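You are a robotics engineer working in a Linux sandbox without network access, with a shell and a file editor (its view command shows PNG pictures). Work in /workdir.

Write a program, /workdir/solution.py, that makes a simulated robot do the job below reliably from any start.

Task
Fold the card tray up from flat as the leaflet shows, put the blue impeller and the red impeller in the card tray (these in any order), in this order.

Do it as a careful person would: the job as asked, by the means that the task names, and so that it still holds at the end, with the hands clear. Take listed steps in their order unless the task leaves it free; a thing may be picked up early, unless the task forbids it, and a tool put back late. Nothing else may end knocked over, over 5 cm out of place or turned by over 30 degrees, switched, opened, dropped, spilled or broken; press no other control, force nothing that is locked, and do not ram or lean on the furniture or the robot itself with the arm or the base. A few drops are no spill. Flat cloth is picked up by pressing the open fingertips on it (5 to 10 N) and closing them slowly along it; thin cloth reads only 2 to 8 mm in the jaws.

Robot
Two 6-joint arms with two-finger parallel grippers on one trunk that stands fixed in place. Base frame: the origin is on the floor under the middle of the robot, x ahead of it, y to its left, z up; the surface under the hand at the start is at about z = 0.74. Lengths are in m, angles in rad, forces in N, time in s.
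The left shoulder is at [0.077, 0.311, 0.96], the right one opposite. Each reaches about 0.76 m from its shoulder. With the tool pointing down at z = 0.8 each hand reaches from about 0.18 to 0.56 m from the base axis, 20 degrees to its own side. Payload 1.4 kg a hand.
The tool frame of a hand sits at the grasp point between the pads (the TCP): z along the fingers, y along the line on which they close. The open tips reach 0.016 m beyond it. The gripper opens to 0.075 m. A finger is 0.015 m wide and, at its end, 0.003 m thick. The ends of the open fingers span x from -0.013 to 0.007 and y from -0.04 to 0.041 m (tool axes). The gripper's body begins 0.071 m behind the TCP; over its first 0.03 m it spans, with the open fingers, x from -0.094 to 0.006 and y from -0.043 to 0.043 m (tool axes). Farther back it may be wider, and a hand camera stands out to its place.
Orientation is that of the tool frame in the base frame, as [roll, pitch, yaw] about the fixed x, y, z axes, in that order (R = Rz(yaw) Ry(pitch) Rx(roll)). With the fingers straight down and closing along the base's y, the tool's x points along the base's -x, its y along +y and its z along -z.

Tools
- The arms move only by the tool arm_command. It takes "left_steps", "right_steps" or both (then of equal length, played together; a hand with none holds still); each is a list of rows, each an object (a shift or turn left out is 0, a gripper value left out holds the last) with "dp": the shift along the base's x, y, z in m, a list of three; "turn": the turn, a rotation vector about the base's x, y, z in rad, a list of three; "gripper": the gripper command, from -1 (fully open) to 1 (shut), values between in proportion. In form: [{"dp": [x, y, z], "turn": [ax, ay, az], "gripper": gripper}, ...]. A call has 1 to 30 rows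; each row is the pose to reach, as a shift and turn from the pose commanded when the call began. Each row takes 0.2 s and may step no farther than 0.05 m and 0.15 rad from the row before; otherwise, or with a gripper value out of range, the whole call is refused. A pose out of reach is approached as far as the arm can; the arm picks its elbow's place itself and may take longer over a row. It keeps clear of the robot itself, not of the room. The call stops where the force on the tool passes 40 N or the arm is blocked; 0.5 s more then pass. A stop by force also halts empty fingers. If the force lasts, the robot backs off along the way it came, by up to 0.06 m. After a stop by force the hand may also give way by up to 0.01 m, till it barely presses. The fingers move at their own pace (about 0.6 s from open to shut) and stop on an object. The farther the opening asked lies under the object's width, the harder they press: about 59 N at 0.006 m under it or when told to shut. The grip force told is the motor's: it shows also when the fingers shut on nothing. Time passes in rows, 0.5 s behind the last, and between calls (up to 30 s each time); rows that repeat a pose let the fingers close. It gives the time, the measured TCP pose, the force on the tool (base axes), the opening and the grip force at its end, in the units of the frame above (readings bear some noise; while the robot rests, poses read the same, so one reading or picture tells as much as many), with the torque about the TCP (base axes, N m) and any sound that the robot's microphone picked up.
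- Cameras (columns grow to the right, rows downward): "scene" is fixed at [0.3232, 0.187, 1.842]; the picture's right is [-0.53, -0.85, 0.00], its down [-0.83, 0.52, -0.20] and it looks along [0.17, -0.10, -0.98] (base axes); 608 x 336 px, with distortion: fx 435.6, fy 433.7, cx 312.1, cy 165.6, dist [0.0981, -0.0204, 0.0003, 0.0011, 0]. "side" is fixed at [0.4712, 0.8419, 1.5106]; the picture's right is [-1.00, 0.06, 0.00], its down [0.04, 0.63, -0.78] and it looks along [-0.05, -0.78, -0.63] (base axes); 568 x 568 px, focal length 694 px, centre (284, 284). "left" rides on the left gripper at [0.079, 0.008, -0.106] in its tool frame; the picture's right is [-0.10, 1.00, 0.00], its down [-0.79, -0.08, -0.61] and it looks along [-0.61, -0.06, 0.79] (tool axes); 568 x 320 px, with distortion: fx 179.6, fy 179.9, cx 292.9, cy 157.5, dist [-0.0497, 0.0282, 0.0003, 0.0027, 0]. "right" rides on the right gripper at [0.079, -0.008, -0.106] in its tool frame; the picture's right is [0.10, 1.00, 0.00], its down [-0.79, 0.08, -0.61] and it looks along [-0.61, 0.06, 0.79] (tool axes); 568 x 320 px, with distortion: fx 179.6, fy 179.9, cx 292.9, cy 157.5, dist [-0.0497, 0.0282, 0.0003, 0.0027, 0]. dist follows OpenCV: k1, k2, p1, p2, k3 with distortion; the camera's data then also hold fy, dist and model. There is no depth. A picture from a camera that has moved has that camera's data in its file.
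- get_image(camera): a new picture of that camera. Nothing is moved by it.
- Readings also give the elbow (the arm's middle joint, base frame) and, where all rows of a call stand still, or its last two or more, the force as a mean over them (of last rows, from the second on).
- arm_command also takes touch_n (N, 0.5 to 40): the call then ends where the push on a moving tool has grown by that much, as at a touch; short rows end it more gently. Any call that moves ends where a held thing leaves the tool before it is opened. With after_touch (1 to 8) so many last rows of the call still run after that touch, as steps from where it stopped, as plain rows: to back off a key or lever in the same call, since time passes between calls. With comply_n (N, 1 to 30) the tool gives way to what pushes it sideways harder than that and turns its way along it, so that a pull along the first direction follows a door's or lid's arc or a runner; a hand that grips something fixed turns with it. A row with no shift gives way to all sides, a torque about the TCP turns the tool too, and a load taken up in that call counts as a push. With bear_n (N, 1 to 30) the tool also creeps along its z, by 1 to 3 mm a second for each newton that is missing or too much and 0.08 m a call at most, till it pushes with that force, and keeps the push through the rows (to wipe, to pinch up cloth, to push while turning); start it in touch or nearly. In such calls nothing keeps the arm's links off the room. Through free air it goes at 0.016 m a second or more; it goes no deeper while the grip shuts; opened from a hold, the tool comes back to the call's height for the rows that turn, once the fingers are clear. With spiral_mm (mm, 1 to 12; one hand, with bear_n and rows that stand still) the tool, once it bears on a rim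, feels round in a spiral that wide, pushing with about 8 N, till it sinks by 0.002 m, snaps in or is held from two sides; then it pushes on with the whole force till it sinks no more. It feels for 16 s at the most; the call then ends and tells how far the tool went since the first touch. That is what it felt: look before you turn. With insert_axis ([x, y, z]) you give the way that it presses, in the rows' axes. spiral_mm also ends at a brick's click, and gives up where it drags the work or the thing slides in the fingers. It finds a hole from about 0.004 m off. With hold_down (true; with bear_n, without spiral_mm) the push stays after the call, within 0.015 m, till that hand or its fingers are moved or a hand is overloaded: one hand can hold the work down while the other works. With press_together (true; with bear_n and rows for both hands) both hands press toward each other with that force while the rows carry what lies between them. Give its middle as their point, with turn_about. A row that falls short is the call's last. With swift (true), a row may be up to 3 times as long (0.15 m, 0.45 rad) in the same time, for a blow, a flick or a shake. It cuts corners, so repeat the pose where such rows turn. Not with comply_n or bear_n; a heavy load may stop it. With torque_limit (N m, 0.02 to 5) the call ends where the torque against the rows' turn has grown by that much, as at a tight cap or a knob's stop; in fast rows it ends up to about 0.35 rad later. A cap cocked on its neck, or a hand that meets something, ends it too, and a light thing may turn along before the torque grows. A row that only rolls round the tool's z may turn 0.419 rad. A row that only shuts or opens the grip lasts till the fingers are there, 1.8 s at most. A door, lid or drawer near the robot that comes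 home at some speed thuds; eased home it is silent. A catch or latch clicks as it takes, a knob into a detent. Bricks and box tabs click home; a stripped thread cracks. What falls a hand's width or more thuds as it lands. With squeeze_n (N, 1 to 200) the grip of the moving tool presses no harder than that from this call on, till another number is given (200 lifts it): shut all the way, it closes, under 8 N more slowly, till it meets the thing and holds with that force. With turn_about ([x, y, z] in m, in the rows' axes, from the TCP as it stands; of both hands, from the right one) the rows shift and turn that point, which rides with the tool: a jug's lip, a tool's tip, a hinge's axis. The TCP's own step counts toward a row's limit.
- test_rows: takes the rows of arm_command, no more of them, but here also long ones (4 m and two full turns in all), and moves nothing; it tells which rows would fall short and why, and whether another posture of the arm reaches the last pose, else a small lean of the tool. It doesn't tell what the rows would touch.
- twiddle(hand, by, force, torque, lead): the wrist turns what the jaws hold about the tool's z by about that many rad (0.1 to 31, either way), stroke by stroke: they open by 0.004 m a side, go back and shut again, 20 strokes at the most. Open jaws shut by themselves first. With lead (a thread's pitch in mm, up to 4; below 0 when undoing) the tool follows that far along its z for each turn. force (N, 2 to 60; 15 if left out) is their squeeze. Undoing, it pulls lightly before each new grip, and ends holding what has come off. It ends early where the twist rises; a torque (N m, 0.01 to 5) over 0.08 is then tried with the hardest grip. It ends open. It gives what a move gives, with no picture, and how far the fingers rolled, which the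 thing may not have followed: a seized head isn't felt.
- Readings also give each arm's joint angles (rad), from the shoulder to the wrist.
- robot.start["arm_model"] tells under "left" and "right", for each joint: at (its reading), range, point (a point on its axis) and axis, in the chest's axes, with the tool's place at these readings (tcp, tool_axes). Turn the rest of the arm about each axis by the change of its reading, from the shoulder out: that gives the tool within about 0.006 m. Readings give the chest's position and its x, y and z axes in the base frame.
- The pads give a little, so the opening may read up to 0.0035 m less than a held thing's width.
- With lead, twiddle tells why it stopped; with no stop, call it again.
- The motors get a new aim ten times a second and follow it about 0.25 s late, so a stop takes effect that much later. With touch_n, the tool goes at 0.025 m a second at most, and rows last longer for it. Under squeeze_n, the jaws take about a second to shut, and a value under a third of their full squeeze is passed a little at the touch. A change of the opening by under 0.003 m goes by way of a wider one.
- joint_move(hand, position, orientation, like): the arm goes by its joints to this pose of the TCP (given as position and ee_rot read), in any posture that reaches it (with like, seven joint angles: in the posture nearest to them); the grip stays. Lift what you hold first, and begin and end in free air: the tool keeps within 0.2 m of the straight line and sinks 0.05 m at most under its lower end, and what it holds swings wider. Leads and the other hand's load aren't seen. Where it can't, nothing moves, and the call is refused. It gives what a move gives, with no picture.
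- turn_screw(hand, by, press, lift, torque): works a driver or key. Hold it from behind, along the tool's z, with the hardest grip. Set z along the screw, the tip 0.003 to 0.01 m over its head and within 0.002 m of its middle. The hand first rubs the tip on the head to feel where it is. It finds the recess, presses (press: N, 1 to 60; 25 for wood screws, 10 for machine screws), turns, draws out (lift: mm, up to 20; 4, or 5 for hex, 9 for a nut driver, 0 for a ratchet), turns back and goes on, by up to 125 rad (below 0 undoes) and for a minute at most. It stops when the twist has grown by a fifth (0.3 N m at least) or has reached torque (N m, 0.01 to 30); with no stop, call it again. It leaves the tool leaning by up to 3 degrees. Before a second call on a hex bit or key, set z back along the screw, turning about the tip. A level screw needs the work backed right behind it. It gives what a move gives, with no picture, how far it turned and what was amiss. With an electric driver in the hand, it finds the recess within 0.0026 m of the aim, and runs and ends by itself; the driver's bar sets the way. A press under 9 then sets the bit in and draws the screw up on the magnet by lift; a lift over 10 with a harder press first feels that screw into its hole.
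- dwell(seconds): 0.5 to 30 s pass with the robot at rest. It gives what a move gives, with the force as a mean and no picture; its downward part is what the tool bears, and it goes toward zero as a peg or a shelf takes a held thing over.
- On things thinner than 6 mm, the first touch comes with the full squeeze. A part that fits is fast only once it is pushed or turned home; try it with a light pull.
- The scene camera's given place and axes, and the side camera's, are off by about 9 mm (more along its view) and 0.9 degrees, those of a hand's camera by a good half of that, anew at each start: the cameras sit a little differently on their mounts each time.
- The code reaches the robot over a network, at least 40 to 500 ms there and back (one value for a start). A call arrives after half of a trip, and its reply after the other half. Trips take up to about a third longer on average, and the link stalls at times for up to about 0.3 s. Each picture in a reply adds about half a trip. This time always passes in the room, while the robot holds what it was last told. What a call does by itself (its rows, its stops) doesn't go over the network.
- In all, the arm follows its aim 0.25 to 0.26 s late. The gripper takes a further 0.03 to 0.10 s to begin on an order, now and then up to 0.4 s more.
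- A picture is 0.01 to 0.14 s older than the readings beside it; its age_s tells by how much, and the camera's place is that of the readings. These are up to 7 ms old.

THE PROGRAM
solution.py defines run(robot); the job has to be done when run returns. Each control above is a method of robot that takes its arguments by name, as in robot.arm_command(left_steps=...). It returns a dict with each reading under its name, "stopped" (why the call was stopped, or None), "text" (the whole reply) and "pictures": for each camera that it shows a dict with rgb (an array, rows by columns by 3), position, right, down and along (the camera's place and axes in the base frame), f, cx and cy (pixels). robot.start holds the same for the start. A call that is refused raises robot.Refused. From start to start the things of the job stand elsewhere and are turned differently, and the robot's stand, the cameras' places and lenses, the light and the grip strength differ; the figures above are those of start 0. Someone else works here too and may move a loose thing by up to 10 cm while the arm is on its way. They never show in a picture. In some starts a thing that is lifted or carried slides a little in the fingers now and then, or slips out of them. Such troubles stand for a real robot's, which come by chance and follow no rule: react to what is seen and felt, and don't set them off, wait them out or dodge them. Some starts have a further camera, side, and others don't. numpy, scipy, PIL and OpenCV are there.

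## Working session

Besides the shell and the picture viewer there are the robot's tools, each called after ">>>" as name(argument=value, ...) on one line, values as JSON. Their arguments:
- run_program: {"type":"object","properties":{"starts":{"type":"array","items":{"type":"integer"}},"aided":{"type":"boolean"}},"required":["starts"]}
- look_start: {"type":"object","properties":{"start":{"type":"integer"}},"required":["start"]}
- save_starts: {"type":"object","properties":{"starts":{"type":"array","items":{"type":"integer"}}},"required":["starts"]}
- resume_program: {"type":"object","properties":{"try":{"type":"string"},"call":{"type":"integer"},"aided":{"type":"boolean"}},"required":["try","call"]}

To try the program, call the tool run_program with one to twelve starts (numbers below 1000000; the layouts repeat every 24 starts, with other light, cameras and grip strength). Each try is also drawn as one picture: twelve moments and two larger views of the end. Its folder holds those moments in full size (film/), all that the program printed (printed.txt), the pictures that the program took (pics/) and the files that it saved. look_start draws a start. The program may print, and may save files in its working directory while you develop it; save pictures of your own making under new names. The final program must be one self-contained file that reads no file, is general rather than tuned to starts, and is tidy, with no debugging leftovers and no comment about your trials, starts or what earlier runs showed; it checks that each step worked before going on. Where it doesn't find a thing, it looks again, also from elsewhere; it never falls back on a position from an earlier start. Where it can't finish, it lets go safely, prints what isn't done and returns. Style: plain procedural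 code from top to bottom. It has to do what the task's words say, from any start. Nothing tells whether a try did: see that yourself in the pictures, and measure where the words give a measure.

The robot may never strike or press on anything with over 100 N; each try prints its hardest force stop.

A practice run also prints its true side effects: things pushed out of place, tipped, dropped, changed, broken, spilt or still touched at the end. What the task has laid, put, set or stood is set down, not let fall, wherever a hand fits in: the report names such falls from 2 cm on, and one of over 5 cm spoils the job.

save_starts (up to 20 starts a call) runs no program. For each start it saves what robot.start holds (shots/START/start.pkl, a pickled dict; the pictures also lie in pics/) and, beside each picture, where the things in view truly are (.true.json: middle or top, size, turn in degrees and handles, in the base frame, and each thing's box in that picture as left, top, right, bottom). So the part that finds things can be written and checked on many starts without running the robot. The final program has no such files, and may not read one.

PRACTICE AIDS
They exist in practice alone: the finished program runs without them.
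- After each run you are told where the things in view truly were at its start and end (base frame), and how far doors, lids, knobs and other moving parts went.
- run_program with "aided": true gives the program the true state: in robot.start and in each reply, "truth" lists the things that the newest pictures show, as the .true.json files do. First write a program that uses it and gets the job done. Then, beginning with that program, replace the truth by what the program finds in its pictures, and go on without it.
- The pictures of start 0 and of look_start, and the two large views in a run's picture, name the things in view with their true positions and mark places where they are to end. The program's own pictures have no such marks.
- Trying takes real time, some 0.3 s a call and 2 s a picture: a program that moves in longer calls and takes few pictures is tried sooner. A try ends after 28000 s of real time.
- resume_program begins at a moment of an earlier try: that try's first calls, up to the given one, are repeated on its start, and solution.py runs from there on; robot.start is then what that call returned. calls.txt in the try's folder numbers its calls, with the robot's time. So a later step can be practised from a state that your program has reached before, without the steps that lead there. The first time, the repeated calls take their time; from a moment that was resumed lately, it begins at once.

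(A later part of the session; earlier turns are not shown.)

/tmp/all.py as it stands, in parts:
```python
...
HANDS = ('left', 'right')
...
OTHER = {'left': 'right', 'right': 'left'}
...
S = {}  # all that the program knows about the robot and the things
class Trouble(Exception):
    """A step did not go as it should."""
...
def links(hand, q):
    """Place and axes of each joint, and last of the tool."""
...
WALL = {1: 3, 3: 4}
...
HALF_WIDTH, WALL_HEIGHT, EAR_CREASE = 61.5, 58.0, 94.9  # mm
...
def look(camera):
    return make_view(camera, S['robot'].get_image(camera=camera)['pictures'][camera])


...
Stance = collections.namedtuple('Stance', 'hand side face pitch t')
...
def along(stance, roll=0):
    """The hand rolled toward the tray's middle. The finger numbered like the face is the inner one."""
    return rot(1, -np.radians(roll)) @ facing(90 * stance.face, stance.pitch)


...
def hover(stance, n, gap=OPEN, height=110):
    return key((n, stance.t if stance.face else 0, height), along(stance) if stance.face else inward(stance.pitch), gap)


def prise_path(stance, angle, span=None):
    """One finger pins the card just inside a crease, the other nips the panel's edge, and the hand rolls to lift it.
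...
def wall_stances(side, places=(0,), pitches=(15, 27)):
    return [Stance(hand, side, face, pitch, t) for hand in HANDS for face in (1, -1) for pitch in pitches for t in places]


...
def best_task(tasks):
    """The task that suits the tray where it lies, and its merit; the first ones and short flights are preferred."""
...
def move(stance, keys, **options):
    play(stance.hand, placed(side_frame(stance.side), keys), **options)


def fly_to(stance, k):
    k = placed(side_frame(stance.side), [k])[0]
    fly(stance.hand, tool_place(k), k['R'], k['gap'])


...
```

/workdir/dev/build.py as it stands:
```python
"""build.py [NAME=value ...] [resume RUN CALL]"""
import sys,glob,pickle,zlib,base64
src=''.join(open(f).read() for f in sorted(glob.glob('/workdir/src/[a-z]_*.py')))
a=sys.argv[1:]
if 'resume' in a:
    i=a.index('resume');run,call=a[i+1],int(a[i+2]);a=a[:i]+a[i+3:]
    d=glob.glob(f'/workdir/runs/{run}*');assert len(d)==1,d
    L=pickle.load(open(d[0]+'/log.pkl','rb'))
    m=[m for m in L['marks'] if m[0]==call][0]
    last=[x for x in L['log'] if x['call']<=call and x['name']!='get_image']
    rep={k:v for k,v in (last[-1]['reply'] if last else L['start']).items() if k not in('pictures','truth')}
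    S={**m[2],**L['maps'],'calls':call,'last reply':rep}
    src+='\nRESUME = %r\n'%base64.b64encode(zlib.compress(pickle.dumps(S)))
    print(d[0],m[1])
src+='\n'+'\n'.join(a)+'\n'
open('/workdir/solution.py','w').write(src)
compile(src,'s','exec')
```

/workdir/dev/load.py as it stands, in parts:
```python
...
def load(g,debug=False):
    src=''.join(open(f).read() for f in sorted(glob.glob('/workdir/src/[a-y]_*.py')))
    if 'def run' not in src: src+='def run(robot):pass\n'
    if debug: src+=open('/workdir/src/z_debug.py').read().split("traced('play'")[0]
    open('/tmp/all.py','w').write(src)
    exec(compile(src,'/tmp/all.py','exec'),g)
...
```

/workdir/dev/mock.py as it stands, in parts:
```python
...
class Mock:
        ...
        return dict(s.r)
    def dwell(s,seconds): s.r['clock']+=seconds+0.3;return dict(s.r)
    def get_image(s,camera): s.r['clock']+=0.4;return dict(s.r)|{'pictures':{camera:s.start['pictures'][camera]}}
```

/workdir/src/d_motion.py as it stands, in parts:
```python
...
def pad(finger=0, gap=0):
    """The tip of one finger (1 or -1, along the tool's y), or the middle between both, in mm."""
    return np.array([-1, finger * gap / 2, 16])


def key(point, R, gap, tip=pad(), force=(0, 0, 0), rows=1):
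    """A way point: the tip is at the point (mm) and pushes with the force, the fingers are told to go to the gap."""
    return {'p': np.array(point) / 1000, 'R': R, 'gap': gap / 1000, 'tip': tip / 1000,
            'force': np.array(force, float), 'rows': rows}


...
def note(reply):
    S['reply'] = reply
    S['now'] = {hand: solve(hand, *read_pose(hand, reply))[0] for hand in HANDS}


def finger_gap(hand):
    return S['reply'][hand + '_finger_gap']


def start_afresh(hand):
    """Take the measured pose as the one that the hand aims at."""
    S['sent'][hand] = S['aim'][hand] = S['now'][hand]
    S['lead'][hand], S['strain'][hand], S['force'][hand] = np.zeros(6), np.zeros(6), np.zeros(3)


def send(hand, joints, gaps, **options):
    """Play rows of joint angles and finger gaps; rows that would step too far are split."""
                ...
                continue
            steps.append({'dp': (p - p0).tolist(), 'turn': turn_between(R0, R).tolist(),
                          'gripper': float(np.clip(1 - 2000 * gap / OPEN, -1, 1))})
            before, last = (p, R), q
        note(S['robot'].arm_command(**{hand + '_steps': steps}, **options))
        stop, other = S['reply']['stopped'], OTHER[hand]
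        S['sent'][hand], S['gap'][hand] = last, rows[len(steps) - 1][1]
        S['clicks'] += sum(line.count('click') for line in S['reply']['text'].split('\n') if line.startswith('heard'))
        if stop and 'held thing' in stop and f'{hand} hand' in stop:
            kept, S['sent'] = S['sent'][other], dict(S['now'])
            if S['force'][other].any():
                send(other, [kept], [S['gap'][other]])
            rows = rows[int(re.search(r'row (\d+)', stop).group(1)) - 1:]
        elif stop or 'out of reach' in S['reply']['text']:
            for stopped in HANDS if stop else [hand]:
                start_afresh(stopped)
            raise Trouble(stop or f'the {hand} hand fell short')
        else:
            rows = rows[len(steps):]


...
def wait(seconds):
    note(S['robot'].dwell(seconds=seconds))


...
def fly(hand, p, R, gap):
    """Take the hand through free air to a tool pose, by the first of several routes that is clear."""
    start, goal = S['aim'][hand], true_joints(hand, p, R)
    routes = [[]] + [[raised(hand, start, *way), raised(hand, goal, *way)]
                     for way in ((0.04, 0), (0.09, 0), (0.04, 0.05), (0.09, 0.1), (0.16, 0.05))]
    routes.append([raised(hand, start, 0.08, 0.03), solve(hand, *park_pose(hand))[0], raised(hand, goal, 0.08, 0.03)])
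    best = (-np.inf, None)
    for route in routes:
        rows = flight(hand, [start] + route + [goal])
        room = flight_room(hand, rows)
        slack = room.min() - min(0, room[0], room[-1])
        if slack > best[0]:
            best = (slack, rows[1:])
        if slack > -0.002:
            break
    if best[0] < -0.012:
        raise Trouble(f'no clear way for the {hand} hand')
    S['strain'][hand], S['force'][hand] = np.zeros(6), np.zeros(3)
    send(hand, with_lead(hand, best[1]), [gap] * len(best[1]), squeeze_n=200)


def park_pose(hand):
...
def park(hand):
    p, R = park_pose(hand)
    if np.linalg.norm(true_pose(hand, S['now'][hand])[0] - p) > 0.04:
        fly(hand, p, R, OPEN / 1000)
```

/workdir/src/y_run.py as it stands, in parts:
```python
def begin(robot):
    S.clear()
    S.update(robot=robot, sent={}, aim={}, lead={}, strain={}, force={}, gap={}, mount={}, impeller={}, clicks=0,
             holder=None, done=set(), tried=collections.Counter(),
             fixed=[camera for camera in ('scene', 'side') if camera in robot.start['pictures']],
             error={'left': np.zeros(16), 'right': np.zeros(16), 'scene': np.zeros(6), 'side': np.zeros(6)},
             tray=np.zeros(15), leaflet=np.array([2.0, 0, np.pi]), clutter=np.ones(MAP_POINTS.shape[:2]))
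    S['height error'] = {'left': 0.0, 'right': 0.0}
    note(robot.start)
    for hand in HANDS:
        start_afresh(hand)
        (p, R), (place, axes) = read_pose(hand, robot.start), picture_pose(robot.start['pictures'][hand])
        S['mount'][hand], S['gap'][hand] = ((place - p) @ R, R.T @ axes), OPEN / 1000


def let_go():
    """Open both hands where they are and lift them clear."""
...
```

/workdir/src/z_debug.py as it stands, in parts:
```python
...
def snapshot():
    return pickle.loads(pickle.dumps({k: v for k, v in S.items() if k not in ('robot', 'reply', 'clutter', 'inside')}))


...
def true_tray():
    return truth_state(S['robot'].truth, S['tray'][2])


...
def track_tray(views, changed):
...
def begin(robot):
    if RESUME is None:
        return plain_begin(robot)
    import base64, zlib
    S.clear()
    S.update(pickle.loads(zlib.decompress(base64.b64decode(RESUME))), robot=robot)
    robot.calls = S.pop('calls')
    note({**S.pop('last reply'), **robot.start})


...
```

```bash
cd /workdir && for n in 005 006 007 009 010 012; do echo "== $n"; cut -c1-160 runs/${n}_*/printed.txt | head -24; done
```

```text
== 005
l t5 want [-80.  15.  10.] is [-80.4  14.8   9.5] F [1.4, -0.3, 0.0] gap 0.0
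l t6 want [-80.  15.  -5.] is [-77.4  21.    6.4] F [-2.5, 0.7, 5.5] gap 0.0
l t6 want [-80.  15. -15.] is [-73.5  26.9   5.4] F [-4.7, 3.0, 10.7] gap 0.0
l t8 want [-80.  15. -30.] is [-66.1  39.4   4.5] F [-7.1, 3.9, 14.6] gap 0.0
tilt 0
[-1.    -0.007  0.   ] [ 0.  0. -1.]
r t14 want [  60. -135.   -6.] is [  59.4 -138.3    2.9] F [-2.5, 0.5, 7.3] gap 0.0748
r t16 want [  60. -120.   -5.] is [  61.7 -132.5    5.9] F [-3.5, 0.6, 5.8] gap 0.0748
r t17 want [  60. -105.   -4.] is [  61.8 -117.3    6.2] F [-4.7, -1.3, 4.4] gap 0.0748
 CARD [0.476, -0.002, 0.741] 89.0 0 {}
r t18 want [ 60. -95.  -4.] is [  61.  -106.9    6. ] F [-4.5, -1.7, 4.3] gap 0.0748
 CARD [0.477, -0.002, 0.741] 89.0 0 {}
r t21 want [  60. -100.   22.] is [  57.6 -104.1   21.2] F [-0.5, 0.6, 0.0] gap 0.0751
 CARD [0.477, -0.002, 0.741] 89.0 0 {}
r t23 want [  60. -135.   30.] is [  59.1 -137.3   28.1] F [0.5, 0.5, -1.0] gap 0.0751
 CARD [0.477, -0.002, 0.741] 89.0 0 {}
tilt 20
[-0.9397 -0.0066 -0.342 ] [ 0.342   0.0024 -0.9397]
r t26 want [  60. -135.   -6.] is [  60.7 -136.4    1.6] F [-2.3, -0.1, 7.6] gap 0.0748
r t28 want [  60. -120.   -5.] is [  62.  -134.4    1.7] F [-6.2, -2.1, 6.8] gap 0.0751
r t29 want [  60. -105.   -4.] is [  62.3 -132.4    1.7] F [-7.2, -1.3, 4.1] gap 0.0751
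 CARD [0.477, -0.002, 0.741] 89.0 0 {}
r t31 want [ 60. -95.  -4.] is [  62.7 -128.9    1.4] F [-7.3, 2.1, 11.7] gap 0.0751
 CARD [0.477, -0.002, 0.741] 89.0 0 {}
== 006
l t6 want [-80.  25.   4.] is [-83.2  19.   -0.2] F [  1.1   1.2 -20.4] gap 0.0
tilt 50
r t13 want [  60. -126.    2.] is [  65.1 -129.2    3.2] F [-0.4  3.  -5.2] gap 0.0748
r t14 want [  60. -119.    2.] is [  61.8 -118.8    4.1] F [-0.7  5.8 -5. ] gap 0.0751
r t16 want [  60. -119.    2.] is [  61.9 -118.2    4.3] F [-0.7  5.6 -3.2] gap 0.0751
 CARD [0.452, 0.013, 0.741] 91.0 0 {}
r t17 want [  60.  -119.4    6. ] is [  61.6 -118.1    6.3] F [-0.3  2.6 -0.2] gap 0.0751
 CARD [0.452, 0.013, 0.741] 91.0 0 {'back wall': 1.3}
r t19 want [  60.  -118.6   12.1] is [  58.9 -113.3   16.9] F [-0.   1.6  0.1] gap 0.0751
 CARD [0.452, 0.013, 0.741] 91.0 0 {'back wall': 0.9}
r t20 want [  60.  -116.    21.8] is [  55.  -108.5   26.6] F [ 0.6  0.8 -0.8] gap 0.0751
 CARD [0.452, 0.013, 0.741] 91.0 0 {'back wall': 0.9}
r t22 want [  60.  -109.    35.3] is [  58.8 -103.5   36.9] F [ 0.5  0.4 -1.7] gap 0.0751
 CARD [0.452, 0.013, 0.741] 91.0 0 {'back wall': 0.9}
r t24 want [  60. -135.   30.] is [  61.5 -135.3   30.5] F [ 0.1 -2.1  2.6] gap 0.0751
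 CARD [0.452, 0.013, 0.741] 91.0 0 {'back wall': 0.9}
tilt 30
r t27 want [  60. -126.    2.] is [  63.6 -129.7    2. ] F [-0.1  2.2 -7.7] gap 0.0748
r t29 want [  60. -119.    2.] is [  59.5 -115.8    2.8] F [-0.1  3.2 -3.3] gap 0.0751
r t30 want [  60. -119.    2.] is [  59.4 -115.3    3.2] F [-0.1  3.1 -1.5] gap 0.0751
 CARD [0.454, 0.013, 0.741] 91.0 0 {'back wall': 0.7}
r t32 want [  60.  -119.4    6. ] is [  55.6 -109.5   12.3] F [0.  0.6 1.7] gap 0.0751
 CARD [0.454, 0.013, 0.741] 92.0 0 {'back wall': 0.6}
r t34 want [  60.  -118.6   12.1] is [  54.9 -104.9   18.6] F [ 0.4 -0.7  2.9] gap 0.0751
== 007
l t7 want [-70.  25.   3.] is [-74.6  15.2  -6.8] F [  0.3   0.2 -26.6]  @[0 0 1] 90 0
tilt 50 7
r t14 want [  20. -124.    2.] is [  25.1 -127.3    3.3] F [-0.5  3.  -6. ]  @[0 0 1] 90 0
r t15 want [  20. -119.    2.] is [  23.5 -117.2    4. ] F [-0.7  8.4 -6.1]  @[0 1 1] 91 0
r t17 want [  20. -119.    2.] is [  23.5 -116.8    4.5] F [-1.   8.6 -4.3]  @[0 1 1] 91 0
r t18 want [  20. -119.    2.] is [  23.5 -116.5    5.3] F [-1.   8.7 -2.4]  @[0 1 1] 91 0
r t19 want [  20. -119.    2.] is [  23.7 -116.3    5.3] F [-1.1  8.6 -1.3]  @[0 1 1] 91 0
r t20 want [  20. -119.    2.] is [  24.3 -115.     5.7] F [-1.1  8.2 -0.5]  @[0 2 1] 91 0
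r t22 want [  20. -119.    2.] is [  24.6 -114.7    5.9] F [-1.2  8.2  0.5]  @[0 2 1] 91 0
r t23 want [  20. -119.    2.] is [  25.2 -113.9    7. ] F [-1.3  8.4  0.8] B=1 @[0 3 1] 92 0
r t25 want [  20. -135.   30.] is [  23.4 -135.1   31.8] F [-0.3 -0.8  0.3] B=1 @[0 3 1] 92 0
tilt 35 7
r t28 want [  20. -124.    2.] is [  23.  -127.9    2.6] F [-0.1  2.4 -7. ] B=1 @[0 0 1] 92 0
r t30 want [  20. -119.    2.] is [  19.8 -115.1    3.8] F [-0.2  7.4 -6. ]  @[0 2 1] 93 0
r t31 want [  20. -119.    2.] is [  19.7 -114.7    4. ] F [-0.3  7.6 -4.5]  @[0 2 1] 93 0
r t32 want [  20. -119.    2.] is [  19.9 -113.8    4.4] F [-0.4  7.3 -2.2]  @[0 2 1] 93 0
r t34 want [  20. -119.    2.] is [  19.9 -113.8    4.3] F [-0.4  7.3 -1.2]  @[0 2 1] 93 0
r t35 want [  20. -119.    2.] is [  19.  -113.3    5.1] F [-0.3  7.4 -0.5]  @[0 3 1] 93 0
r t36 want [  20. -119.    2.] is [  18.1 -112.1    5.7] F [-0.2  7.   0.7]  @[0 4 1] 94 0
r t38 want [  20. -119.    2.] is [  8.2 -79.7  22.2] F [0.1 0.3 2.3] Lo=1 @[0 5 1] 94 0
r t40 want [  20. -135.   30.] is [  24.2 -133.7   31. ] F [-0.3 -1.9  2.6] Lo=1 @[0 5 1] 94 0
tilt 62 5
   ** ["right hand out of reach, approached as far as the arm can: row 5 (row 5: the arm would meet the robot's body; short by 0.004 m and 0.0 rad)"]
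r t43 want [  20. -124.    2.] is [  18.8 -122.8    5. ] F [-0.4  1.4 -3.1] Lo=1 @[0 0 1] 94 0
== 009
r t5 want [0. 0. 3.] is [ 6.  -2.3  3.1] F [ -1.9  -0.1 -13.7]  @[0 0 1] 45 0
r t10 want [-34.  -90.3   3. ] is [-29.1 -84.3   5.4] F [ -3.1  -4.5 -12.1]  @[-25 -57   1] 45 0
r t12 want [ -43.6 -115.7    3. ] is [ -39.9 -109.9    5.7] F [ -3.   -4.4 -12. ]  @[-34 -75   1] 45 0
r t13 want [ -46.  -122.9    3. ] is [ -43.2 -117.8    6. ] F [ -3.1  -4.3 -12.3]  @[-37 -81   1] 45 0
r t14 want [ -46.4 -125.2    3. ] is [ -43.4 -119.4    5.9] F [ -2.9  -4.4 -11.9]  @[-37 -81   1] 45 0
r t16 want [ -43.4 -119.4   35.9] is [ -45.1 -118.3   37.4] F [-0. -0.  1.]  @[-37 -82   1] 45 0
(0.402, 0.077, np.float64(-2.356194490192345))
r t20 want [60. 35.  3.] is [62.4 33.1  3.2] F [ -1.1   0.2 -18.5]  @[0 0 1] 45 0
[ 0.4545 -0.4545  0.766 ] [ 0.5417 -0.5417 -0.6428]
l t28 want [ -50. -105.  -25.] is [ -50.8 -103.1  -22.8] F [-0.8  1.6 -1.7]  @[0 0 1] 45 0
l t30 want [ -50.  -103.8  -13.9] is [ -48.9 -105.5  -14.7] F [ 0.4 -1.4  0.7]  @[0 0 1] 45 0
l t31 want [ -50.  -105.8   -6.3] is [ -49.8 -108.3   -7.1] F [ 0.6 -1.2  0.8]  @[0 0 1] 45 0
l t32 want [ -50.  -106.5    1.5] is [ -49.7 -109.1    2. ] F [ 0.5 -0.5  0.5]  @[0 0 1] 45 0
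l t33 want [ -50.  -105.8    9.3] is [ -47.7 -109.6    7.5] F [ 0.5 -1.   1. ] B=2 @[0 0 1] 45 0
l t34 want [ -50.  -103.8   16.9] is [ -47.5 -111.2   11.1] F [-1.1  2.6 -2.1] B=3 @[0 0 1] 45 0
l t35 want [ -50.  -100.5   24. ] is [ -47.3 -111.1   14.5] F [-0.4  1.7 -0.3] B=6 @[0 0 2] 45 0
l t36 want [-50.  -96.   30.4] is [ -47.7 -110.6   18.1] F [0.1 1.4 0.9] F=1 B=8 @[0 0 2] 45 1
l t38 want [ -50.  -102.3   20.5] is [ -47.9 -113.    11.3] F [ 1.  -0.7  3.2] F=1 B=3 @[0 0 1] 45 0
l t39 want [ -50.  -105.8    9.3] is [ -48.6 -111.1    5.9] F [ 0.2 -0.3  1.6] F=1 B=1 @[0 0 1] 45 0
l t40 want [ -50.  -105.8   -6.3] is [ -50.6 -106.4   -7.3] F [-0.7  2.2 -1.5] F=1 B=1 @[0 0 1] 45 0
l t41 want [ -50.  -103.8  -13.9] is [ -49.9 -103.7  -15.5] F [-1.   2.1 -2.3] F=1 B=1 @[0 0 1] 45 0
l t44 want [-50.  -96.   30.4] is [ -47.5 -107.4   20.6] F [-0.2  1.2  0.7] F=2 B=8 @[0 0 4] 45 2
l t46 want [-50.  -84.   40.5] is [ -47.8 -106.4   23.3] F [ 0.   3.  -0.2] F=3 B=9 Lo=1 @[0 0 4] 45 3
l t47 want [-50.  -69.3  45.8] is [ -52.7 -101.2   24.1] F [1.6 3.7 1.3] F=3 B=9 Lo=1 @[-1  3  5] 43 3
== 010
[[ 0.0066 -1.     -0.0024]
 [-0.9397 -0.007   0.342 ]
 [-0.342   0.     -0.9397]]
== squeeze 8 press 18
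r t7 want [ 40. -51.   3.] is [ 44.2 -55.3   5.9] F [ -2.    2.9 -15.6]  @[0 0 1] 90 0
      gap 74.8 f 0.3 B [  43.3 -131.1    1.8]
r t9 want [ 40. -51.   3.] is [ 49.1 -60.9   1.1] F [ -1.7   2.6 -24.7]  @[ 0 -4  2] 90 0
      gap 57.4 f 5.8 B [  47.8 -128.    -0.6]
r t10 want [ 40.  -61.1   3. ] is [ 47.9 -67.4   2.3] F [ -1.3   0.3 -20.2] B=3 @[ 0 -4  2] 90 0
      gap 57.7 f 6.0 B [  46.9 -125.9    3.3]
r t11 want [ 40.  -60.8   3. ] is [ 47.3 -65.8   2.5] F [ -1.3   0.2 -19.5] B=7 @[ 0 -4  1] 90 0
      gap 57.4 f 5.7 B [  46.4 -124.1    7.4]
r t12 want [ 40.  -61.1   3. ] is [ 47.  -65.5   2.7] F [ -1.1   0.  -18.6] B=11 @[ 0 -4  1] 90 0
      gap 57.4 f 5.6 B [  46.1 -123.2   11.6]
r t14 want [ 40.  -61.1   3. ] is [ 47.6 -57.8   0.9] F [ -1.   -0.7 -17.7]  @[ 0 -5  2] 90 0
      gap 39.7 f 0.0 B [  47.2 -106.    12.5]
r t15 want [ 40.  -78.8   3. ] is [ 46.1 -59.4   0.5] F [ -1.6  -1.7 -17.3]  @[ 1 -7  2] 90 0
      gap 20.0 f 0.0 B [ 46.  -89.    9.1]
r t17 want [ 40.  -78.8   3. ] is [ 45.8 -92.8  13.9] F [ -1.3   1.3 -11.7]  @[ 1 -7  2] 89 0
      gap 74.2 f 0.0 B [  45.3 -136.9   33.1]
r t18 want [ 40. -50.  70.] is [ 40.1 -48.   69.3] F [-0.1  0.2 -0.2]  @[ 1 -7  1] 90 0
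      gap 75.1 f 0.0 B [  39.9 -123.7   69.3]
== squeeze 14 press 28
r t21 want [ 40. -51.   3.] is [ 47.  -55.2   5.4] F [ -2.3   3.1 -16.1]  @[0 0 1] 90 0
== 012
r t67  want [ 30 -90  50] err [ 2.3 -0.9 -4.8] rot [0 0 0] F [ 1 -1  3] gap 74.5/0 B=23 @[0 0 1] 91 0
r t69 straddle want [  30 -123   23] err [ 1.9 -0.9 -0.3] rot [0 0 0] F [0 0 0] gap 47.6/0 B=23 @[0 0 1] 91 0
r t71 close want [  30 -102   43] err [-1.1  8.   5.4] rot [2 0 0] F [ 0 -1 -5] gap 9.3/8 F=1 B=49 @[3 9 2] 88 0
r t72 close want [ 30 -83  55] err [0.2 0.3 1.7] rot [1 0 0] F [ 0  0 -5] gap 2.3/32 F=1 B=68 @[1 3 2] 89 0
r t74  want [ 30 -62   1] err [-2.1  4.7  4.8] rot [1 0 0] F [ 0  0 -1] gap 2.3/32 F=1 B=67 @[-2  6  3] 89 1
r t76 slid want [ 30 -61   1] err [-4.5  6.7  4.5] rot [2 1 1] F [ 0 -1 -3] gap 2.3/32 F=1 B=66 @[-5  9  3] 49 1
r t78 roll 90 want [ 30 -61   1] err [-4.5  6.2  2.1] rot [2 1 0] F [ 0 -1 -6] gap 2.3/32 F=1 B=87 @[-5  8  1] 49 0
   ** ["right hand out of reach, approached as far as the arm can: row 6 (row 6: the arm would meet the robot's body; short by 0.006 m and 0.105 rad)"]
r t80 back want [ 30 -61   1] err [-3.8  1.6  1.7] rot [-5  0  0] F [ 3 -4 15] gap 2.3/32 F=1 B=67 @[-4  7  1] 49 0
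r t81 open want [ 30 -61   1] err [ 0.6 -0.5  1. ] rot [-6  0  0] F [ 2 -3 19] gap 44.9/0 F=1 B=42 @[-4 11  1] 50 0
F=1 B=42 @[-4 11  1] 50 0
   ** ["right hand out of reach, approached as far as the arm can: row 2 (row 2: the arm would meet the robot's body; short by 0.003 m and 0.07 rad)"]
r t86 grip want [ 30 -61   1] err [  3.1 -16.6  -1.8] rot [-25   0   0] F [  9 -10  66] gap 44.9/0 F=1 B=42 @[0 0 1] 50 0
r t89 roll 110 want [ 30 -61   1] err [ 15.1 -12.3  13.6] rot [-22  -2   2] F [ -7 -27 -59] gap 2.0/52 F=1 B=128 lf=1 rf=1 rb=-1 Ro=1 @[ 4 -8  5] 51 2
r t91 back want [ 30 -61   1] err [  4.  -24.2   8.2] rot [-25  -1   1] F [ -8  -2 -74] gap 2.0/52 F=1 B=100 lf=1 rf=1 rb=-1 Ro=1 @[ -3 -14   1] 49 0
r t92 open want [ 30 -61   1] err [  7.3 -25.1   7. ] rot [-25  -1   1] F [ -7   0 -69] gap 44.7/0 F=1 B=67 lf=1 rf=1 rb=-1 @[-3 -6  1] 51 0
F=1 B=67 lf=1 rf=1 rb=-1 @[-3 -6  1] 51 0
r t98 grip want [ 30 -61   1] err [  1.4 -17.5  10.3] rot [-23   0   1] F [ -2  11 -16] gap 2.0/52 F=1 B=87 lf=1 rf=1 rb=-1 Lo=1 @[-4 -7  3] 50 1
r t101 roll 110 want [ 30 -61   1] err [ 15.4 -12.4  14. ] rot [-22  -2   2] F [ -7 -27 -59] gap 2.0/52 F=1 B=128 lf=1 rf=1 rb=-1 Ro=1 @[ 5 -9  4] 52 2
r t110 back want [ 30 -61   1] err [  3.6 -22.9   8.9] rot [-25  -1   1] F [ -8  -2 -74] gap 2.0/52 F=1 B=100 lf=1 rf=1 rb=-1 Ro=1 @[ -2 -13   1] 50 0
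r t111 open want [ 30 -61   1] err [  6.9 -24.3   7.7] rot [-25  -1   1] F [ -7   0 -69] gap 44.7/0 F=1 B=75 lf=1 rf=1 rb=-1 Ro=1 @[ -2 -12   1] 51 0
F=1 B=75 lf=1 rf=1 rb=-1 Ro=1 @[ -2 -12   1] 51 0
r t117 grip want [ 30 -62   1] err [  5.3 -20.6  10. ] rot [-24  -1   1] F [ -6   3 -58] gap 2.0/52 F=1 B=96 rf=1 rb=-1 Lo=1 @[ -2 -10   3] 49 1
r t120 roll 130 want [ 30 -62   1] err [13.5 -5.1 25.2] rot [-21  -2   1] F [-10 -23 -40] gap 2.3/52 F=7 B=140 lf=1 lb=-5 rf=1 rb=-5 @[ 2 -4  9] 52 7
```

```bash
cd /workdir && python3 - <<'E'
def sub(f,a,b):
    s=open(f).read(); assert s.count(a)==1,(f,a,s.count(a)); open(f,'w').write(s.replace(a,b))
sub('src/d_motion.py',"""    S['sent'][hand] = S['aim'][hand] = S['now'][hand]
""","""    S['aim'][hand] = S['now'][hand]
""")
sub('src/d_motion.py',"""        if stop and 'held thing' in stop and f'{hand} hand' in stop:
            kept, S['sent'] = S['sent'][other], dict(S['now'])
            if S['force'][other].any():
                send(other, [kept], [S['gap'][other]])
            rows = rows[int(re.search(r'row (\\d+)', stop).group(1)) - 1:]
        elif stop or 'out of reach' in S['reply']['text']:
            for stopped in HANDS if stop else [hand]:
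                start_afresh(stopped)
            raise Trouble(stop or f'the {hand} hand fell short')
        else:
            rows = rows[len(steps):]
""","""        if stop:
            kept, S['sent'], S['adrift'] = S['sent'][other], dict(S['now']), set(HANDS)
            if 'held thing' not in stop or f'{hand} hand' not in stop:
                raise Trouble(stop)
            if S['force'][other].any():
                send(other, [kept], [S['gap'][other]])
            rows = rows[int(re.search(r'row (\\d+)', stop).group(1)) - 1:]
        elif 'out of reach' in S['reply']['text']:
            S['adrift'].add(hand)
            raise Trouble(f'the {hand} hand fell short')
        else:
            rows = rows[len(steps):]


def anchor(hand):
    \"\"\"Rows count from the last command, which is not known exactly after a stop: give that command outright.\"\"\"
    if hand in S['adrift']:
        p, R = links(hand, S['sent'][hand])[6]
        note(S['robot'].joint_move(hand=hand, position=p.tolist(), orientation=Rotation.from_matrix(R).as_euler('xyz').tolist(),
                                   like=S['reply'][hand + '_joint angles']))
        S['adrift'].remove(hand)
""")
sub('src/d_motion.py',"""[gap] * len(best[1]), squeeze_n=200)
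""","""[gap] * len(best[1]), squeeze_n=200)
    anchor(hand)
""")
sub('src/y_run.py',"""    note(robot.start)
""","""    note(robot.start)
    S['sent'], S['adrift'] = dict(S['now']), set(HANDS)
""")
sub('src/z_debug.py',"""{k: v for k, v in S.items() if k not in ('robot', 'reply', 'clutter', 'inside')}""","""{k: tuple(v) if k == 'holder' and v else v for k, v in S.items() if k not in ('robot', 'reply', 'clutter', 'inside')}""")
sub('src/z_debug.py',"""    robot.calls = S.pop('calls')
""","""    robot.calls = S.pop('calls')
    S['holder'] = S['holder'] and Stance(*S['holder'])
""")
sub('dev/mock.py',"    def dwell(","    def joint_move(s,**kw): return dict(s.r)\n    def dwell(")
s=open('dev/build.py').read()
s=s.replace("src+='\\n'+'\\n'.join(a)+'\\n'","src+='\\n'+'\\n'.join(open(x).read() if x.endswith('.py') else x for x in a)+'\\n'")
open('dev/build.py','w').write(s)
E
python3 -c "
import pickle;s=pickle.load(open('/workdir/shots/0/start.pkl','rb'));print(list(s.keys()))"
cat > dev/x1.py <<'E'
def work():
    base = dict(pitch=15, sq=11, inset=7, N=20)
    variants = [{}, dict(pitch=0), dict(pitch=7), dict(pitch=27), dict(sq=6), dict(sq=17), dict(inset=12), dict(inset=12, sq=17, pitch=0), dict(pitch=-10), dict(pitch=3, sq=17), dict(N=12, sq=8), {}]
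    for v in variants:
        c = {**base, **v}
        try:
            tasks = []
            for side in (1, 3):
                for st in wall_stances(side, (0, 45, -45), (c['pitch'],)):
                    press, _, lift, _ = prise_path(st, 0)
                    tasks.append((st, [hover(st, 80, height=70), press[-1], lift[3]]))
            task, merit = best_task(tasks)
            if merit < -0.003:
                print(v, 'unreachable'); continue
            st = task[0]; h = st.hand; face = st.face; inset = c['inset']; down = (0, 0, -c['N'])
            park(OTHER[h]); fly_to(st, hover(st, 80, height=70))
            view = look(h); S['tray'] = track_tray([view], ())
            a0 = np.degrees(true_tray()[WALL[st.side]])
            span = 58 + inset
            def pin(height, roll, apart, gap, force=(0, 0, 0), share=0, rows=1):
                R = along(st, roll)
                return key([HALF_WIDTH - inset, st.t, height] - R[:, 1] * face * apart * share, R, gap, pad(face, apart * (1 - 2 * share)), force, rows)
            move(st, [pin(14, -3, 75, 75), pin(2, -3, 75, 75, rows=2), pin(3, -3, 75, 75, down, 0.25, 3)])
            move(st, [pin(3, -3, span, span - 15, down, 0.25, 3)], squeeze_n=c['sq'])
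            g = finger_gap(h) * 1000
            state = lambda: '%.1f/%.1f/%.0f' % (np.degrees(true_tray()[WALL[st.side]]), finger_gap(h) * 1000, S['reply'][h + '_finger_force'])
            out = [state()]
            move(st, [pin(3, r, g, span - 15, down) for r in (1, 5, 9)])
            out.append(state())
            for _ in range(2):
                wait(1); out.append(state())
            move(st, [pin(3, -3, g, span - 15, down, rows=2), pin(5, -3, 75, 75, rows=2), pin(28, 0, 75, 75)], squeeze_n=200)
            print(v, h[0], st.side, face, 'a0 %.1f' % a0, *out)
        except Trouble as t:
            print(v, str(t)[:50]); let_go()
E
python3 dev/build.py dev/x1.py
```

```text
['stopped', 'text', 'clock', 'left_position', 'left_ee_rot', 'left_ft_force', 'left_wrist_torque', 'left_finger_gap', 'left_finger_force', 'left_joint angles', 'left_elbow', 'right_position', 'right_ee_rot', 'right_ft_force', 'right_wrist_torque', 'right_finger_gap', 'right_finger_force', 'right_joint angles', 'right_elbow', 'chest position', 'chest axes', 'pictures', 'arm_model']
```

>>> run_program(starts=[17,10,3], aided=true)

```text
start 17: the program ran to its end; ended at 206 s after 130 calls; force stops 5, the hardest at 40 N; side effects: none; picture: runs/038_start17/film.png
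truly, at the start (base frame, m): card tray middle [0.395, -0.074, 0.741], turned -111.0 degrees; blue impeller middle [0.283, -0.308, 0.763], turned 122.0 degrees; card tray inside top [0.399, -0.076, 0.743], turned -111.0 degrees; red impeller middle [0.581, 0.302, 0.763], turned 15.0 degrees; card tray right wall top middle [0.339, -0.224, 0.741], turned to 0.0 degrees (shut 90.0, open 0.0); card tray right outer wall middle [0.351, -0.194, 0.741], turned to 0.0 degrees (shut 90.0, open 0.0); card tray right inner wall middle [0.328, -0.254, 0.741], turned to 0.0 degrees (shut 90.0, open 0.0); card tray right front ear middle [0.269, -0.158, 0.741], turned to 0.0 degrees (shut 90.0, open 0.0); card tray right back ear middle [0.436, -0.22, 0.741], turned to 0.0 degrees (shut 90.0, open 0.0); card tray front wall middle [0.311, -0.043, 0.741], turned to 0.0 degrees (shut 90.0, open 0.0); card tray back wall middle [0.48, -0.106, 0.741], turned to 0.0 degrees (shut 90.0, open 0.0); card tray left outer wall middle [0.44, 0.045, 0.741], turned to 0.0 degrees (shut 90.0, open 0.0); card tray left front ear middle [0.355, 0.071, 0.741], turned to 0.0 degrees (shut 90.0, open 0.0); card tray left back ear middle [0.522, 0.009, 0.741], turned to 0.0 degrees (shut 90.0, open 0.0); leaflet middle [0.673, -0.277, 0.873], turned -138.0 degrees; card tray left wall top middle [0.452, 0.075, 0.741], turned to 0.0 degrees (shut 90.0, open 0.0)
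truly, at the end (base frame, m): card tray middle [0.402, -0.081, 0.741], turned -111.0 degrees; blue impeller middle [0.283, -0.308, 0.763], turned 122.0 degrees; card tray inside top [0.406, -0.082, 0.743], turned -111.0 degrees; red impeller middle [0.581, 0.302, 0.763], turned 15.0 degrees; card tray right inner wall middle [0.333, -0.26, 0.742], turned to -0.1 degrees (shut 90.0, open 0.0); card tray right wall top middle [0.345, -0.23, 0.742], turned to -0.0 degrees (shut 90.0, open 0.0); card tray right outer wall middle [0.356, -0.2, 0.742], turned to 0.2 degrees (shut 90.0, open 0.0); card tray right front ear middle [0.275, -0.163, 0.742], turned to 0.3 degrees (shut 90.0, open 0.0); card tray right back ear middle [0.442, -0.227, 0.742], turned to 0.5 degrees (shut 90.0, open 0.0)
truly, parts that move: card tray right wall top turns from 90 (shut) to 0 (open) degrees: 0 at the start, -0.1 to 0 on the way, -0 at the end; card tray right outer wall turns from 90 (shut) to 0 (open) degrees: 0 at the start, 0 to 0.6 on the way, 0.2 at the end; card tray right inner wall turns from 90 (shut) to 0 (open) degrees: 0 at the start, -0.1 to 0 on the way, -0.1 at the end; card tray right front ear turns from 90 (shut) to 0 (open) degrees: 0 at the start, 0 to 0.4 on the way, 0.3 at the end; card tray right back ear turns from 90 (shut) to 0 (open) degrees: 0 at the start, 0 to 0.5 on the way, 0.5 at the end; card tray front wall turns from 90 (shut) to 0 (open) degrees: 0 at the start, -0.7 to 13.8 on the way, 0.2 at the end; card tray back wall turns from 90 (shut) to 0 (open) degrees: 0 at the start, 0 to 13.2 on the way, 0.2 at the end; card tray left outer wall turns from 90 (shut) to 0 (open) degrees: 0 at the start, 0 to 0.7 on the way, 0.3 at the end
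{} stopped in row 3 (left hand): the force on the too
{'pitch': 0} stopped in row 3 (left hand): the force on the too
{'pitch': 7} l 1 1 a0 0.7 0.7/62.9/13 13.2/62.3/10 13.2/62.3/10 13.2/62.3/10
{'pitch': 27} stopped in row 3 (left hand): the force on the too
{'sq': 6} stopped in row 2 (left hand): the force on the too
{'sq': 17} l 1 1 a0 0.0 0.0/62.3/7 12.7/61.4/11 12.7/61.4/11 12.7/61.4/11
{'inset': 12} l 1 1 a0 0.0 0.5/67.3/13 13.8/66.7/10 13.8/66.5/10 13.8/66.5/10
{'inset': 12, 'sq': 17, 'pitch': 0} l 1 1 a0 0.1 0.2/67.6/16 13.8/67.1/12 13.8/67.1/12 13.8/67.1/12
{'pitch': -10} stopped in row 2 (right hand): the force on the to
{'pitch': 3, 'sq': 17} r 3 1 a0 0.3 0.3/65.0/16 13.0/64.4/13 13.0/64.2/13 13.1/64.2/13
{'N': 12, 'sq': 8} r 3 1 a0 0.1 0.1/61.4/5 0.0/49.8/0 0.0/49.8/0 0.0/49.8/0
{} r 3 1 a0 0.1 0.3/64.0/13 13.1/63.5/11 13.2/63.5/10 13.2/63.5/10
t 206 0 {}

start 10: the program ran to its end; ended at 209 s after 125 calls; force stops 5, the hardest at 40 N; side effects: none; picture: runs/038_start10/film.png
truly, at the start (base frame, m): card tray middle [0.389, 0.047, 0.741], turned 87.0 degrees; blue impeller middle [0.616, -0.308, 0.763], turned 81.0 degrees; card tray inside top [0.385, 0.047, 0.743], turned 87.0 degrees; red impeller middle [0.279, 0.24, 0.763], turned -37.0 degrees; card tray right back ear middle [0.306, 0.174, 0.741], turned to 0.0 degrees (shut 90.0, open 0.0); card tray back wall middle [0.298, 0.052, 0.741], turned to 0.0 degrees (shut 90.0, open 0.0); card tray right outer wall middle [0.395, 0.175, 0.741], turned to 0.0 degrees (shut 90.0, open 0.0); card tray right wall top middle [0.397, 0.207, 0.741], turned to 0.0 degrees (shut 90.0, open 0.0); card tray right inner wall middle [0.398, 0.239, 0.741], turned to 0.0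 degrees (shut 90.0, open 0.0); card tray right front ear middle [0.484, 0.165, 0.741], turned to 0.0 degrees (shut 90.0, open 0.0); card tray left back ear middle [0.294, -0.071, 0.741], turned to 0.0 degrees (shut 90.0, open 0.0); card tray front wall middle [0.479, 0.043, 0.741], turned to 0.0 degrees (shut 90.0, open 0.0); card tray left outer wall middle [0.383, -0.08, 0.741], turned to 0.0 degrees (shut 90.0, open 0.0); card tray left wall top middle [0.381, -0.112, 0.741], turned to 0.0 degrees (shut 90.0, open 0.0); card tray left front ear middle [0.472, -0.079, 0.741], turned to 0.0 degrees (shut 90.0, open 0.0); card tray left inner wall middle [0.38, -0.144, 0.741], turned to 0.0 degrees (shut 90.0, open 0.0)
truly, at the end (base frame, m): card tray middle [0.401, 0.044, 0.741], turned 87.0 degrees; blue impeller middle [0.616, -0.308, 0.763], turned 81.0 degrees; card tray inside top [0.397, 0.044, 0.743], turned 87.0 degrees; red impeller middle [0.279, 0.24, 0.763], turned -37.0 degrees; new disc middle [0.41, 0.44, 0.748], turned -82.0 degrees; scrap tray middle [0.415, 0.61, 0.752], turned -90.0 degrees; card tray right inner wall middle [0.412, 0.235, 0.742], turned to -0.0 degrees (shut 90.0, open 0.0); card tray right back ear middle [0.319, 0.171, 0.742], turned to 0.4 degrees (shut 90.0, open 0.0); card tray right wall top middle [0.41, 0.203, 0.742], turned to -0.0 degrees (shut 90.0, open 0.0); card tray left inner wall middle [0.39, -0.148, 0.742], turned to -0.1 degrees (shut 90.0, open 0.0)
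truly, parts that move: card tray right back ear turns from 90 (shut) to 0 (open) degrees: 0 at the start, 0 to 0.4 on the way, 0.4 at the end; card tray back wall turns from 90 (shut) to 0 (open) degrees: 0 at the start, 0 to 13.8 on the way, 0.1 at the end; card tray right outer wall turns from 90 (shut) to 0 (open) degrees: 0 at the start, 0 to 0.6 on the way, 0.3 at the end; card tray right wall top turns from 90 (shut) to 0 (open) degrees: 0 at the start, 0 to 0 on the way, -0 at the end; card tray right inner wall turns from 90 (shut) to 0 (open) degrees: 0 at the start, 0 to 0 on the way, -0 at the end; card tray right front ear turns from 90 (shut) to 0 (open) degrees: 0 at the start, 0 to 0.4 on the way, 0.4 at the end; card tray left back ear turns from 90 (shut) to 0 (open) degrees: 0 at the start, 0 to 1.2 on the way, 1.1 at the end; card tray front wall turns from 90 (shut) to 0 (open) degrees: 0 at the start, -0.1 to 14.4 on the way, 0.3 at the end
{} stopped in row 3 (left hand): the force on the too
{'pitch': 0} stopped in row 3 (left hand): the force on the too
{'pitch': 7} stopped in row 2 (left hand): the force on the too
{'pitch': 27} l 3 -1 a0 0.1 0.4/63.8/11 13.4/63.4/8 13.4/63.4/8 13.4/63.4/8
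{'sq': 6} stopped in row 2 (left hand): the force on the too
{'sq': 17} l 3 -1 a0 -0.1 0.1/64.2/14 13.0/64.0/11 13.1/63.8/11 13.1/63.8/11
{'inset': 12} l 3 -1 a0 0.0 0.5/67.6/12 14.3/67.0/9 14.4/67.0/9 14.4/67.0/9
{'inset': 12, 'sq': 17, 'pitch': 0} l 1 1 a0 0.3 0.3/67.0/12 13.8/66.4/15 13.8/66.4/15 13.8/66.2/14
{'pitch': -10} l 1 1 a0 0.1 0.1/64.0/7 12.2/61.8/11 12.2/61.8/11 12.2/61.8/11
{'pitch': 3, 'sq': 17} l 1 1 a0 0.1 0.1/62.4/16 12.7/62.0/13 12.8/62.0/13 12.8/62.0/14
{'N': 12, 'sq': 8} l 1 1 a0 0.1 0.1/62.4/8 13.0/62.0/5 13.1/62.0/6 13.1/62.0/6
{} stopped in row 3 (left hand): the force on the too
t 208 0 {}

start 3: the program ran to its end; ended at 212 s after 127 calls; force stops 2, the hardest at 40 N; side effects: none; picture: runs/038_start3/film.png
truly, at the start (base frame, m): card tray middle [0.434, -0.007, 0.741], turned 45.0 degrees; blue impeller middle [0.337, -0.393, 0.763], turned -112.0 degrees; card tray inside top [0.431, -0.004, 0.743], turned 45.0 degrees; red impeller middle [0.66, 0.321, 0.763], turned 128.0 degrees; card tray left inner wall middle [0.299, -0.143, 0.741], turned to 0.0 degrees (shut 90.0, open 0.0); card tray left wall top middle [0.321, -0.121, 0.741], turned to 0.0 degrees (shut 90.0, open 0.0); card tray left outer wall middle [0.344, -0.098, 0.741], turned to 0.0 degrees (shut 90.0, open 0.0); card tray left front ear middle [0.411, -0.157, 0.741], turned to 0.0 degrees (shut 90.0, open 0.0); card tray left back ear middle [0.284, -0.031, 0.741], turned to 0.0 degrees (shut 90.0, open 0.0); card tray front wall middle [0.498, -0.071, 0.741], turned to 0.0 degrees (shut 90.0, open 0.0); card tray back wall middle [0.369, 0.057, 0.741], turned to 0.0 degrees (shut 90.0, open 0.0); card tray right outer wall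 middle [0.523, 0.084, 0.741], turned to 0.0 degrees (shut 90.0, open 0.0); leaflet middle [0.646, -0.318, 0.873], turned -135.0 degrees; card tray right front ear middle [0.583, 0.017, 0.741], turned to 0.0 degrees (shut 90.0, open 0.0); card tray right back ear middle [0.456, 0.143, 0.741], turned to 0.0 degrees (shut 90.0, open 0.0); card tray right wall top middle [0.546, 0.107, 0.741], turned to 0.0 degrees (shut 90.0, open 0.0)
truly, at the end (base frame, m): card tray middle [0.431, -0.006, 0.741], turned 45.0 degrees; blue impeller middle [0.337, -0.393, 0.763], turned -112.0 degrees; card tray inside top [0.428, -0.003, 0.743], turned 45.0 degrees; red impeller middle [0.66, 0.321, 0.763], turned 128.0 degrees; card tray left inner wall middle [0.294, -0.14, 0.742], turned to -0.0 degrees (shut 90.0, open 0.0); card tray left front ear middle [0.406, -0.155, 0.742], turned to 0.2 degrees (shut 90.0, open 0.0); card tray left wall top middle [0.317, -0.118, 0.742], turned to -0.0 degrees (shut 90.0, open 0.0)
truly, parts that move: card tray left inner wall turns from 90 (shut) to 0 (open) degrees: 0 at the start, -0.1 to 0 on the way, -0 at the end; card tray left wall top turns from 90 (shut) to 0 (open) degrees: 0 at the start, -0.1 to 0 on the way, -0 at the end; card tray left outer wall turns from 90 (shut) to 0 (open) degrees: 0 at the start, 0 to 0.3 on the way, 0.3 at the end; card tray left front ear turns from 90 (shut) to 0 (open) degrees: 0 at the start, 0 to 0.2 on the way, 0.2 at the end; card tray left back ear turns from 90 (shut) to 0 (open) degrees: 0 at the start, 0 to 0.4 on the way, 0.4 at the end; card tray front wall turns from 90 (shut) to 0 (open) degrees: 0 at the start, 0 to 0.4 on the way, 0.4 at the end; card tray back wall turns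 from 90 (shut) to 0 (open) degrees: 0 at the start, 0 to 13.8 on the way, 0 at the end; card tray right outer wall turns from 90 (shut) to 0 (open) degrees: 0 at the start, 0 to 0.7 on the way, 0.3 at the end
{} l 1 1 a0 0.0 0.6/62.6/12 13.4/61.9/9 13.4/61.9/9 13.4/61.9/9
{'pitch': 0} l 1 1 a0 0.0 0.5/61.9/10 0.0/59.5/0 0.1/50.8/0 0.1/50.8/0
{'pitch': 7} l 1 1 a0 -0.0 0.5/62.3/8 13.3/61.6/10 13.3/61.6/10 13.3/61.6/9
{'pitch': 27} l 1 1 a0 0.0 0.3/60.5/10 12.9/59.8/10 13.0/59.8/10 13.0/59.8/10
{'sq': 6} stopped in row 2 (left hand): the force on the too
{'sq': 17} l 1 1 a0 0.6 0.6/60.9/11 13.3/56.7/9 13.4/54.9/13 13.5/54.2/11
{'inset': 12} l 1 1 a0 0.1 0.3/66.1/11 13.3/65.8/9 13.8/65.8/8 13.8/65.8/8
{'inset': 12, 'sq': 17, 'pitch': 0} l 1 1 a0 0.1 0.1/66.5/13 0.1/59.8/0 0.1/58.8/0 0.1/55.6/0
{'pitch': -10} l 1 1 a0 0.1 0.2/62.6/8 0.0/51.1/0 0.0/52.2/0 0.0/50.8/0
{'pitch': 3, 'sq': 17} stopped in row 3 (left hand): the force on the too
{'N': 12, 'sq': 8} l 1 1 a0 0.6 0.9/60.9/2 -0.0/57.7/0 0.0/51.4/0 0.0/51.1/0
{} l 1 1 a0 0.0 0.4/61.6/14 13.2/60.9/10 13.2/60.5/9 13.2/60.5/10
t 212 0 {}
```

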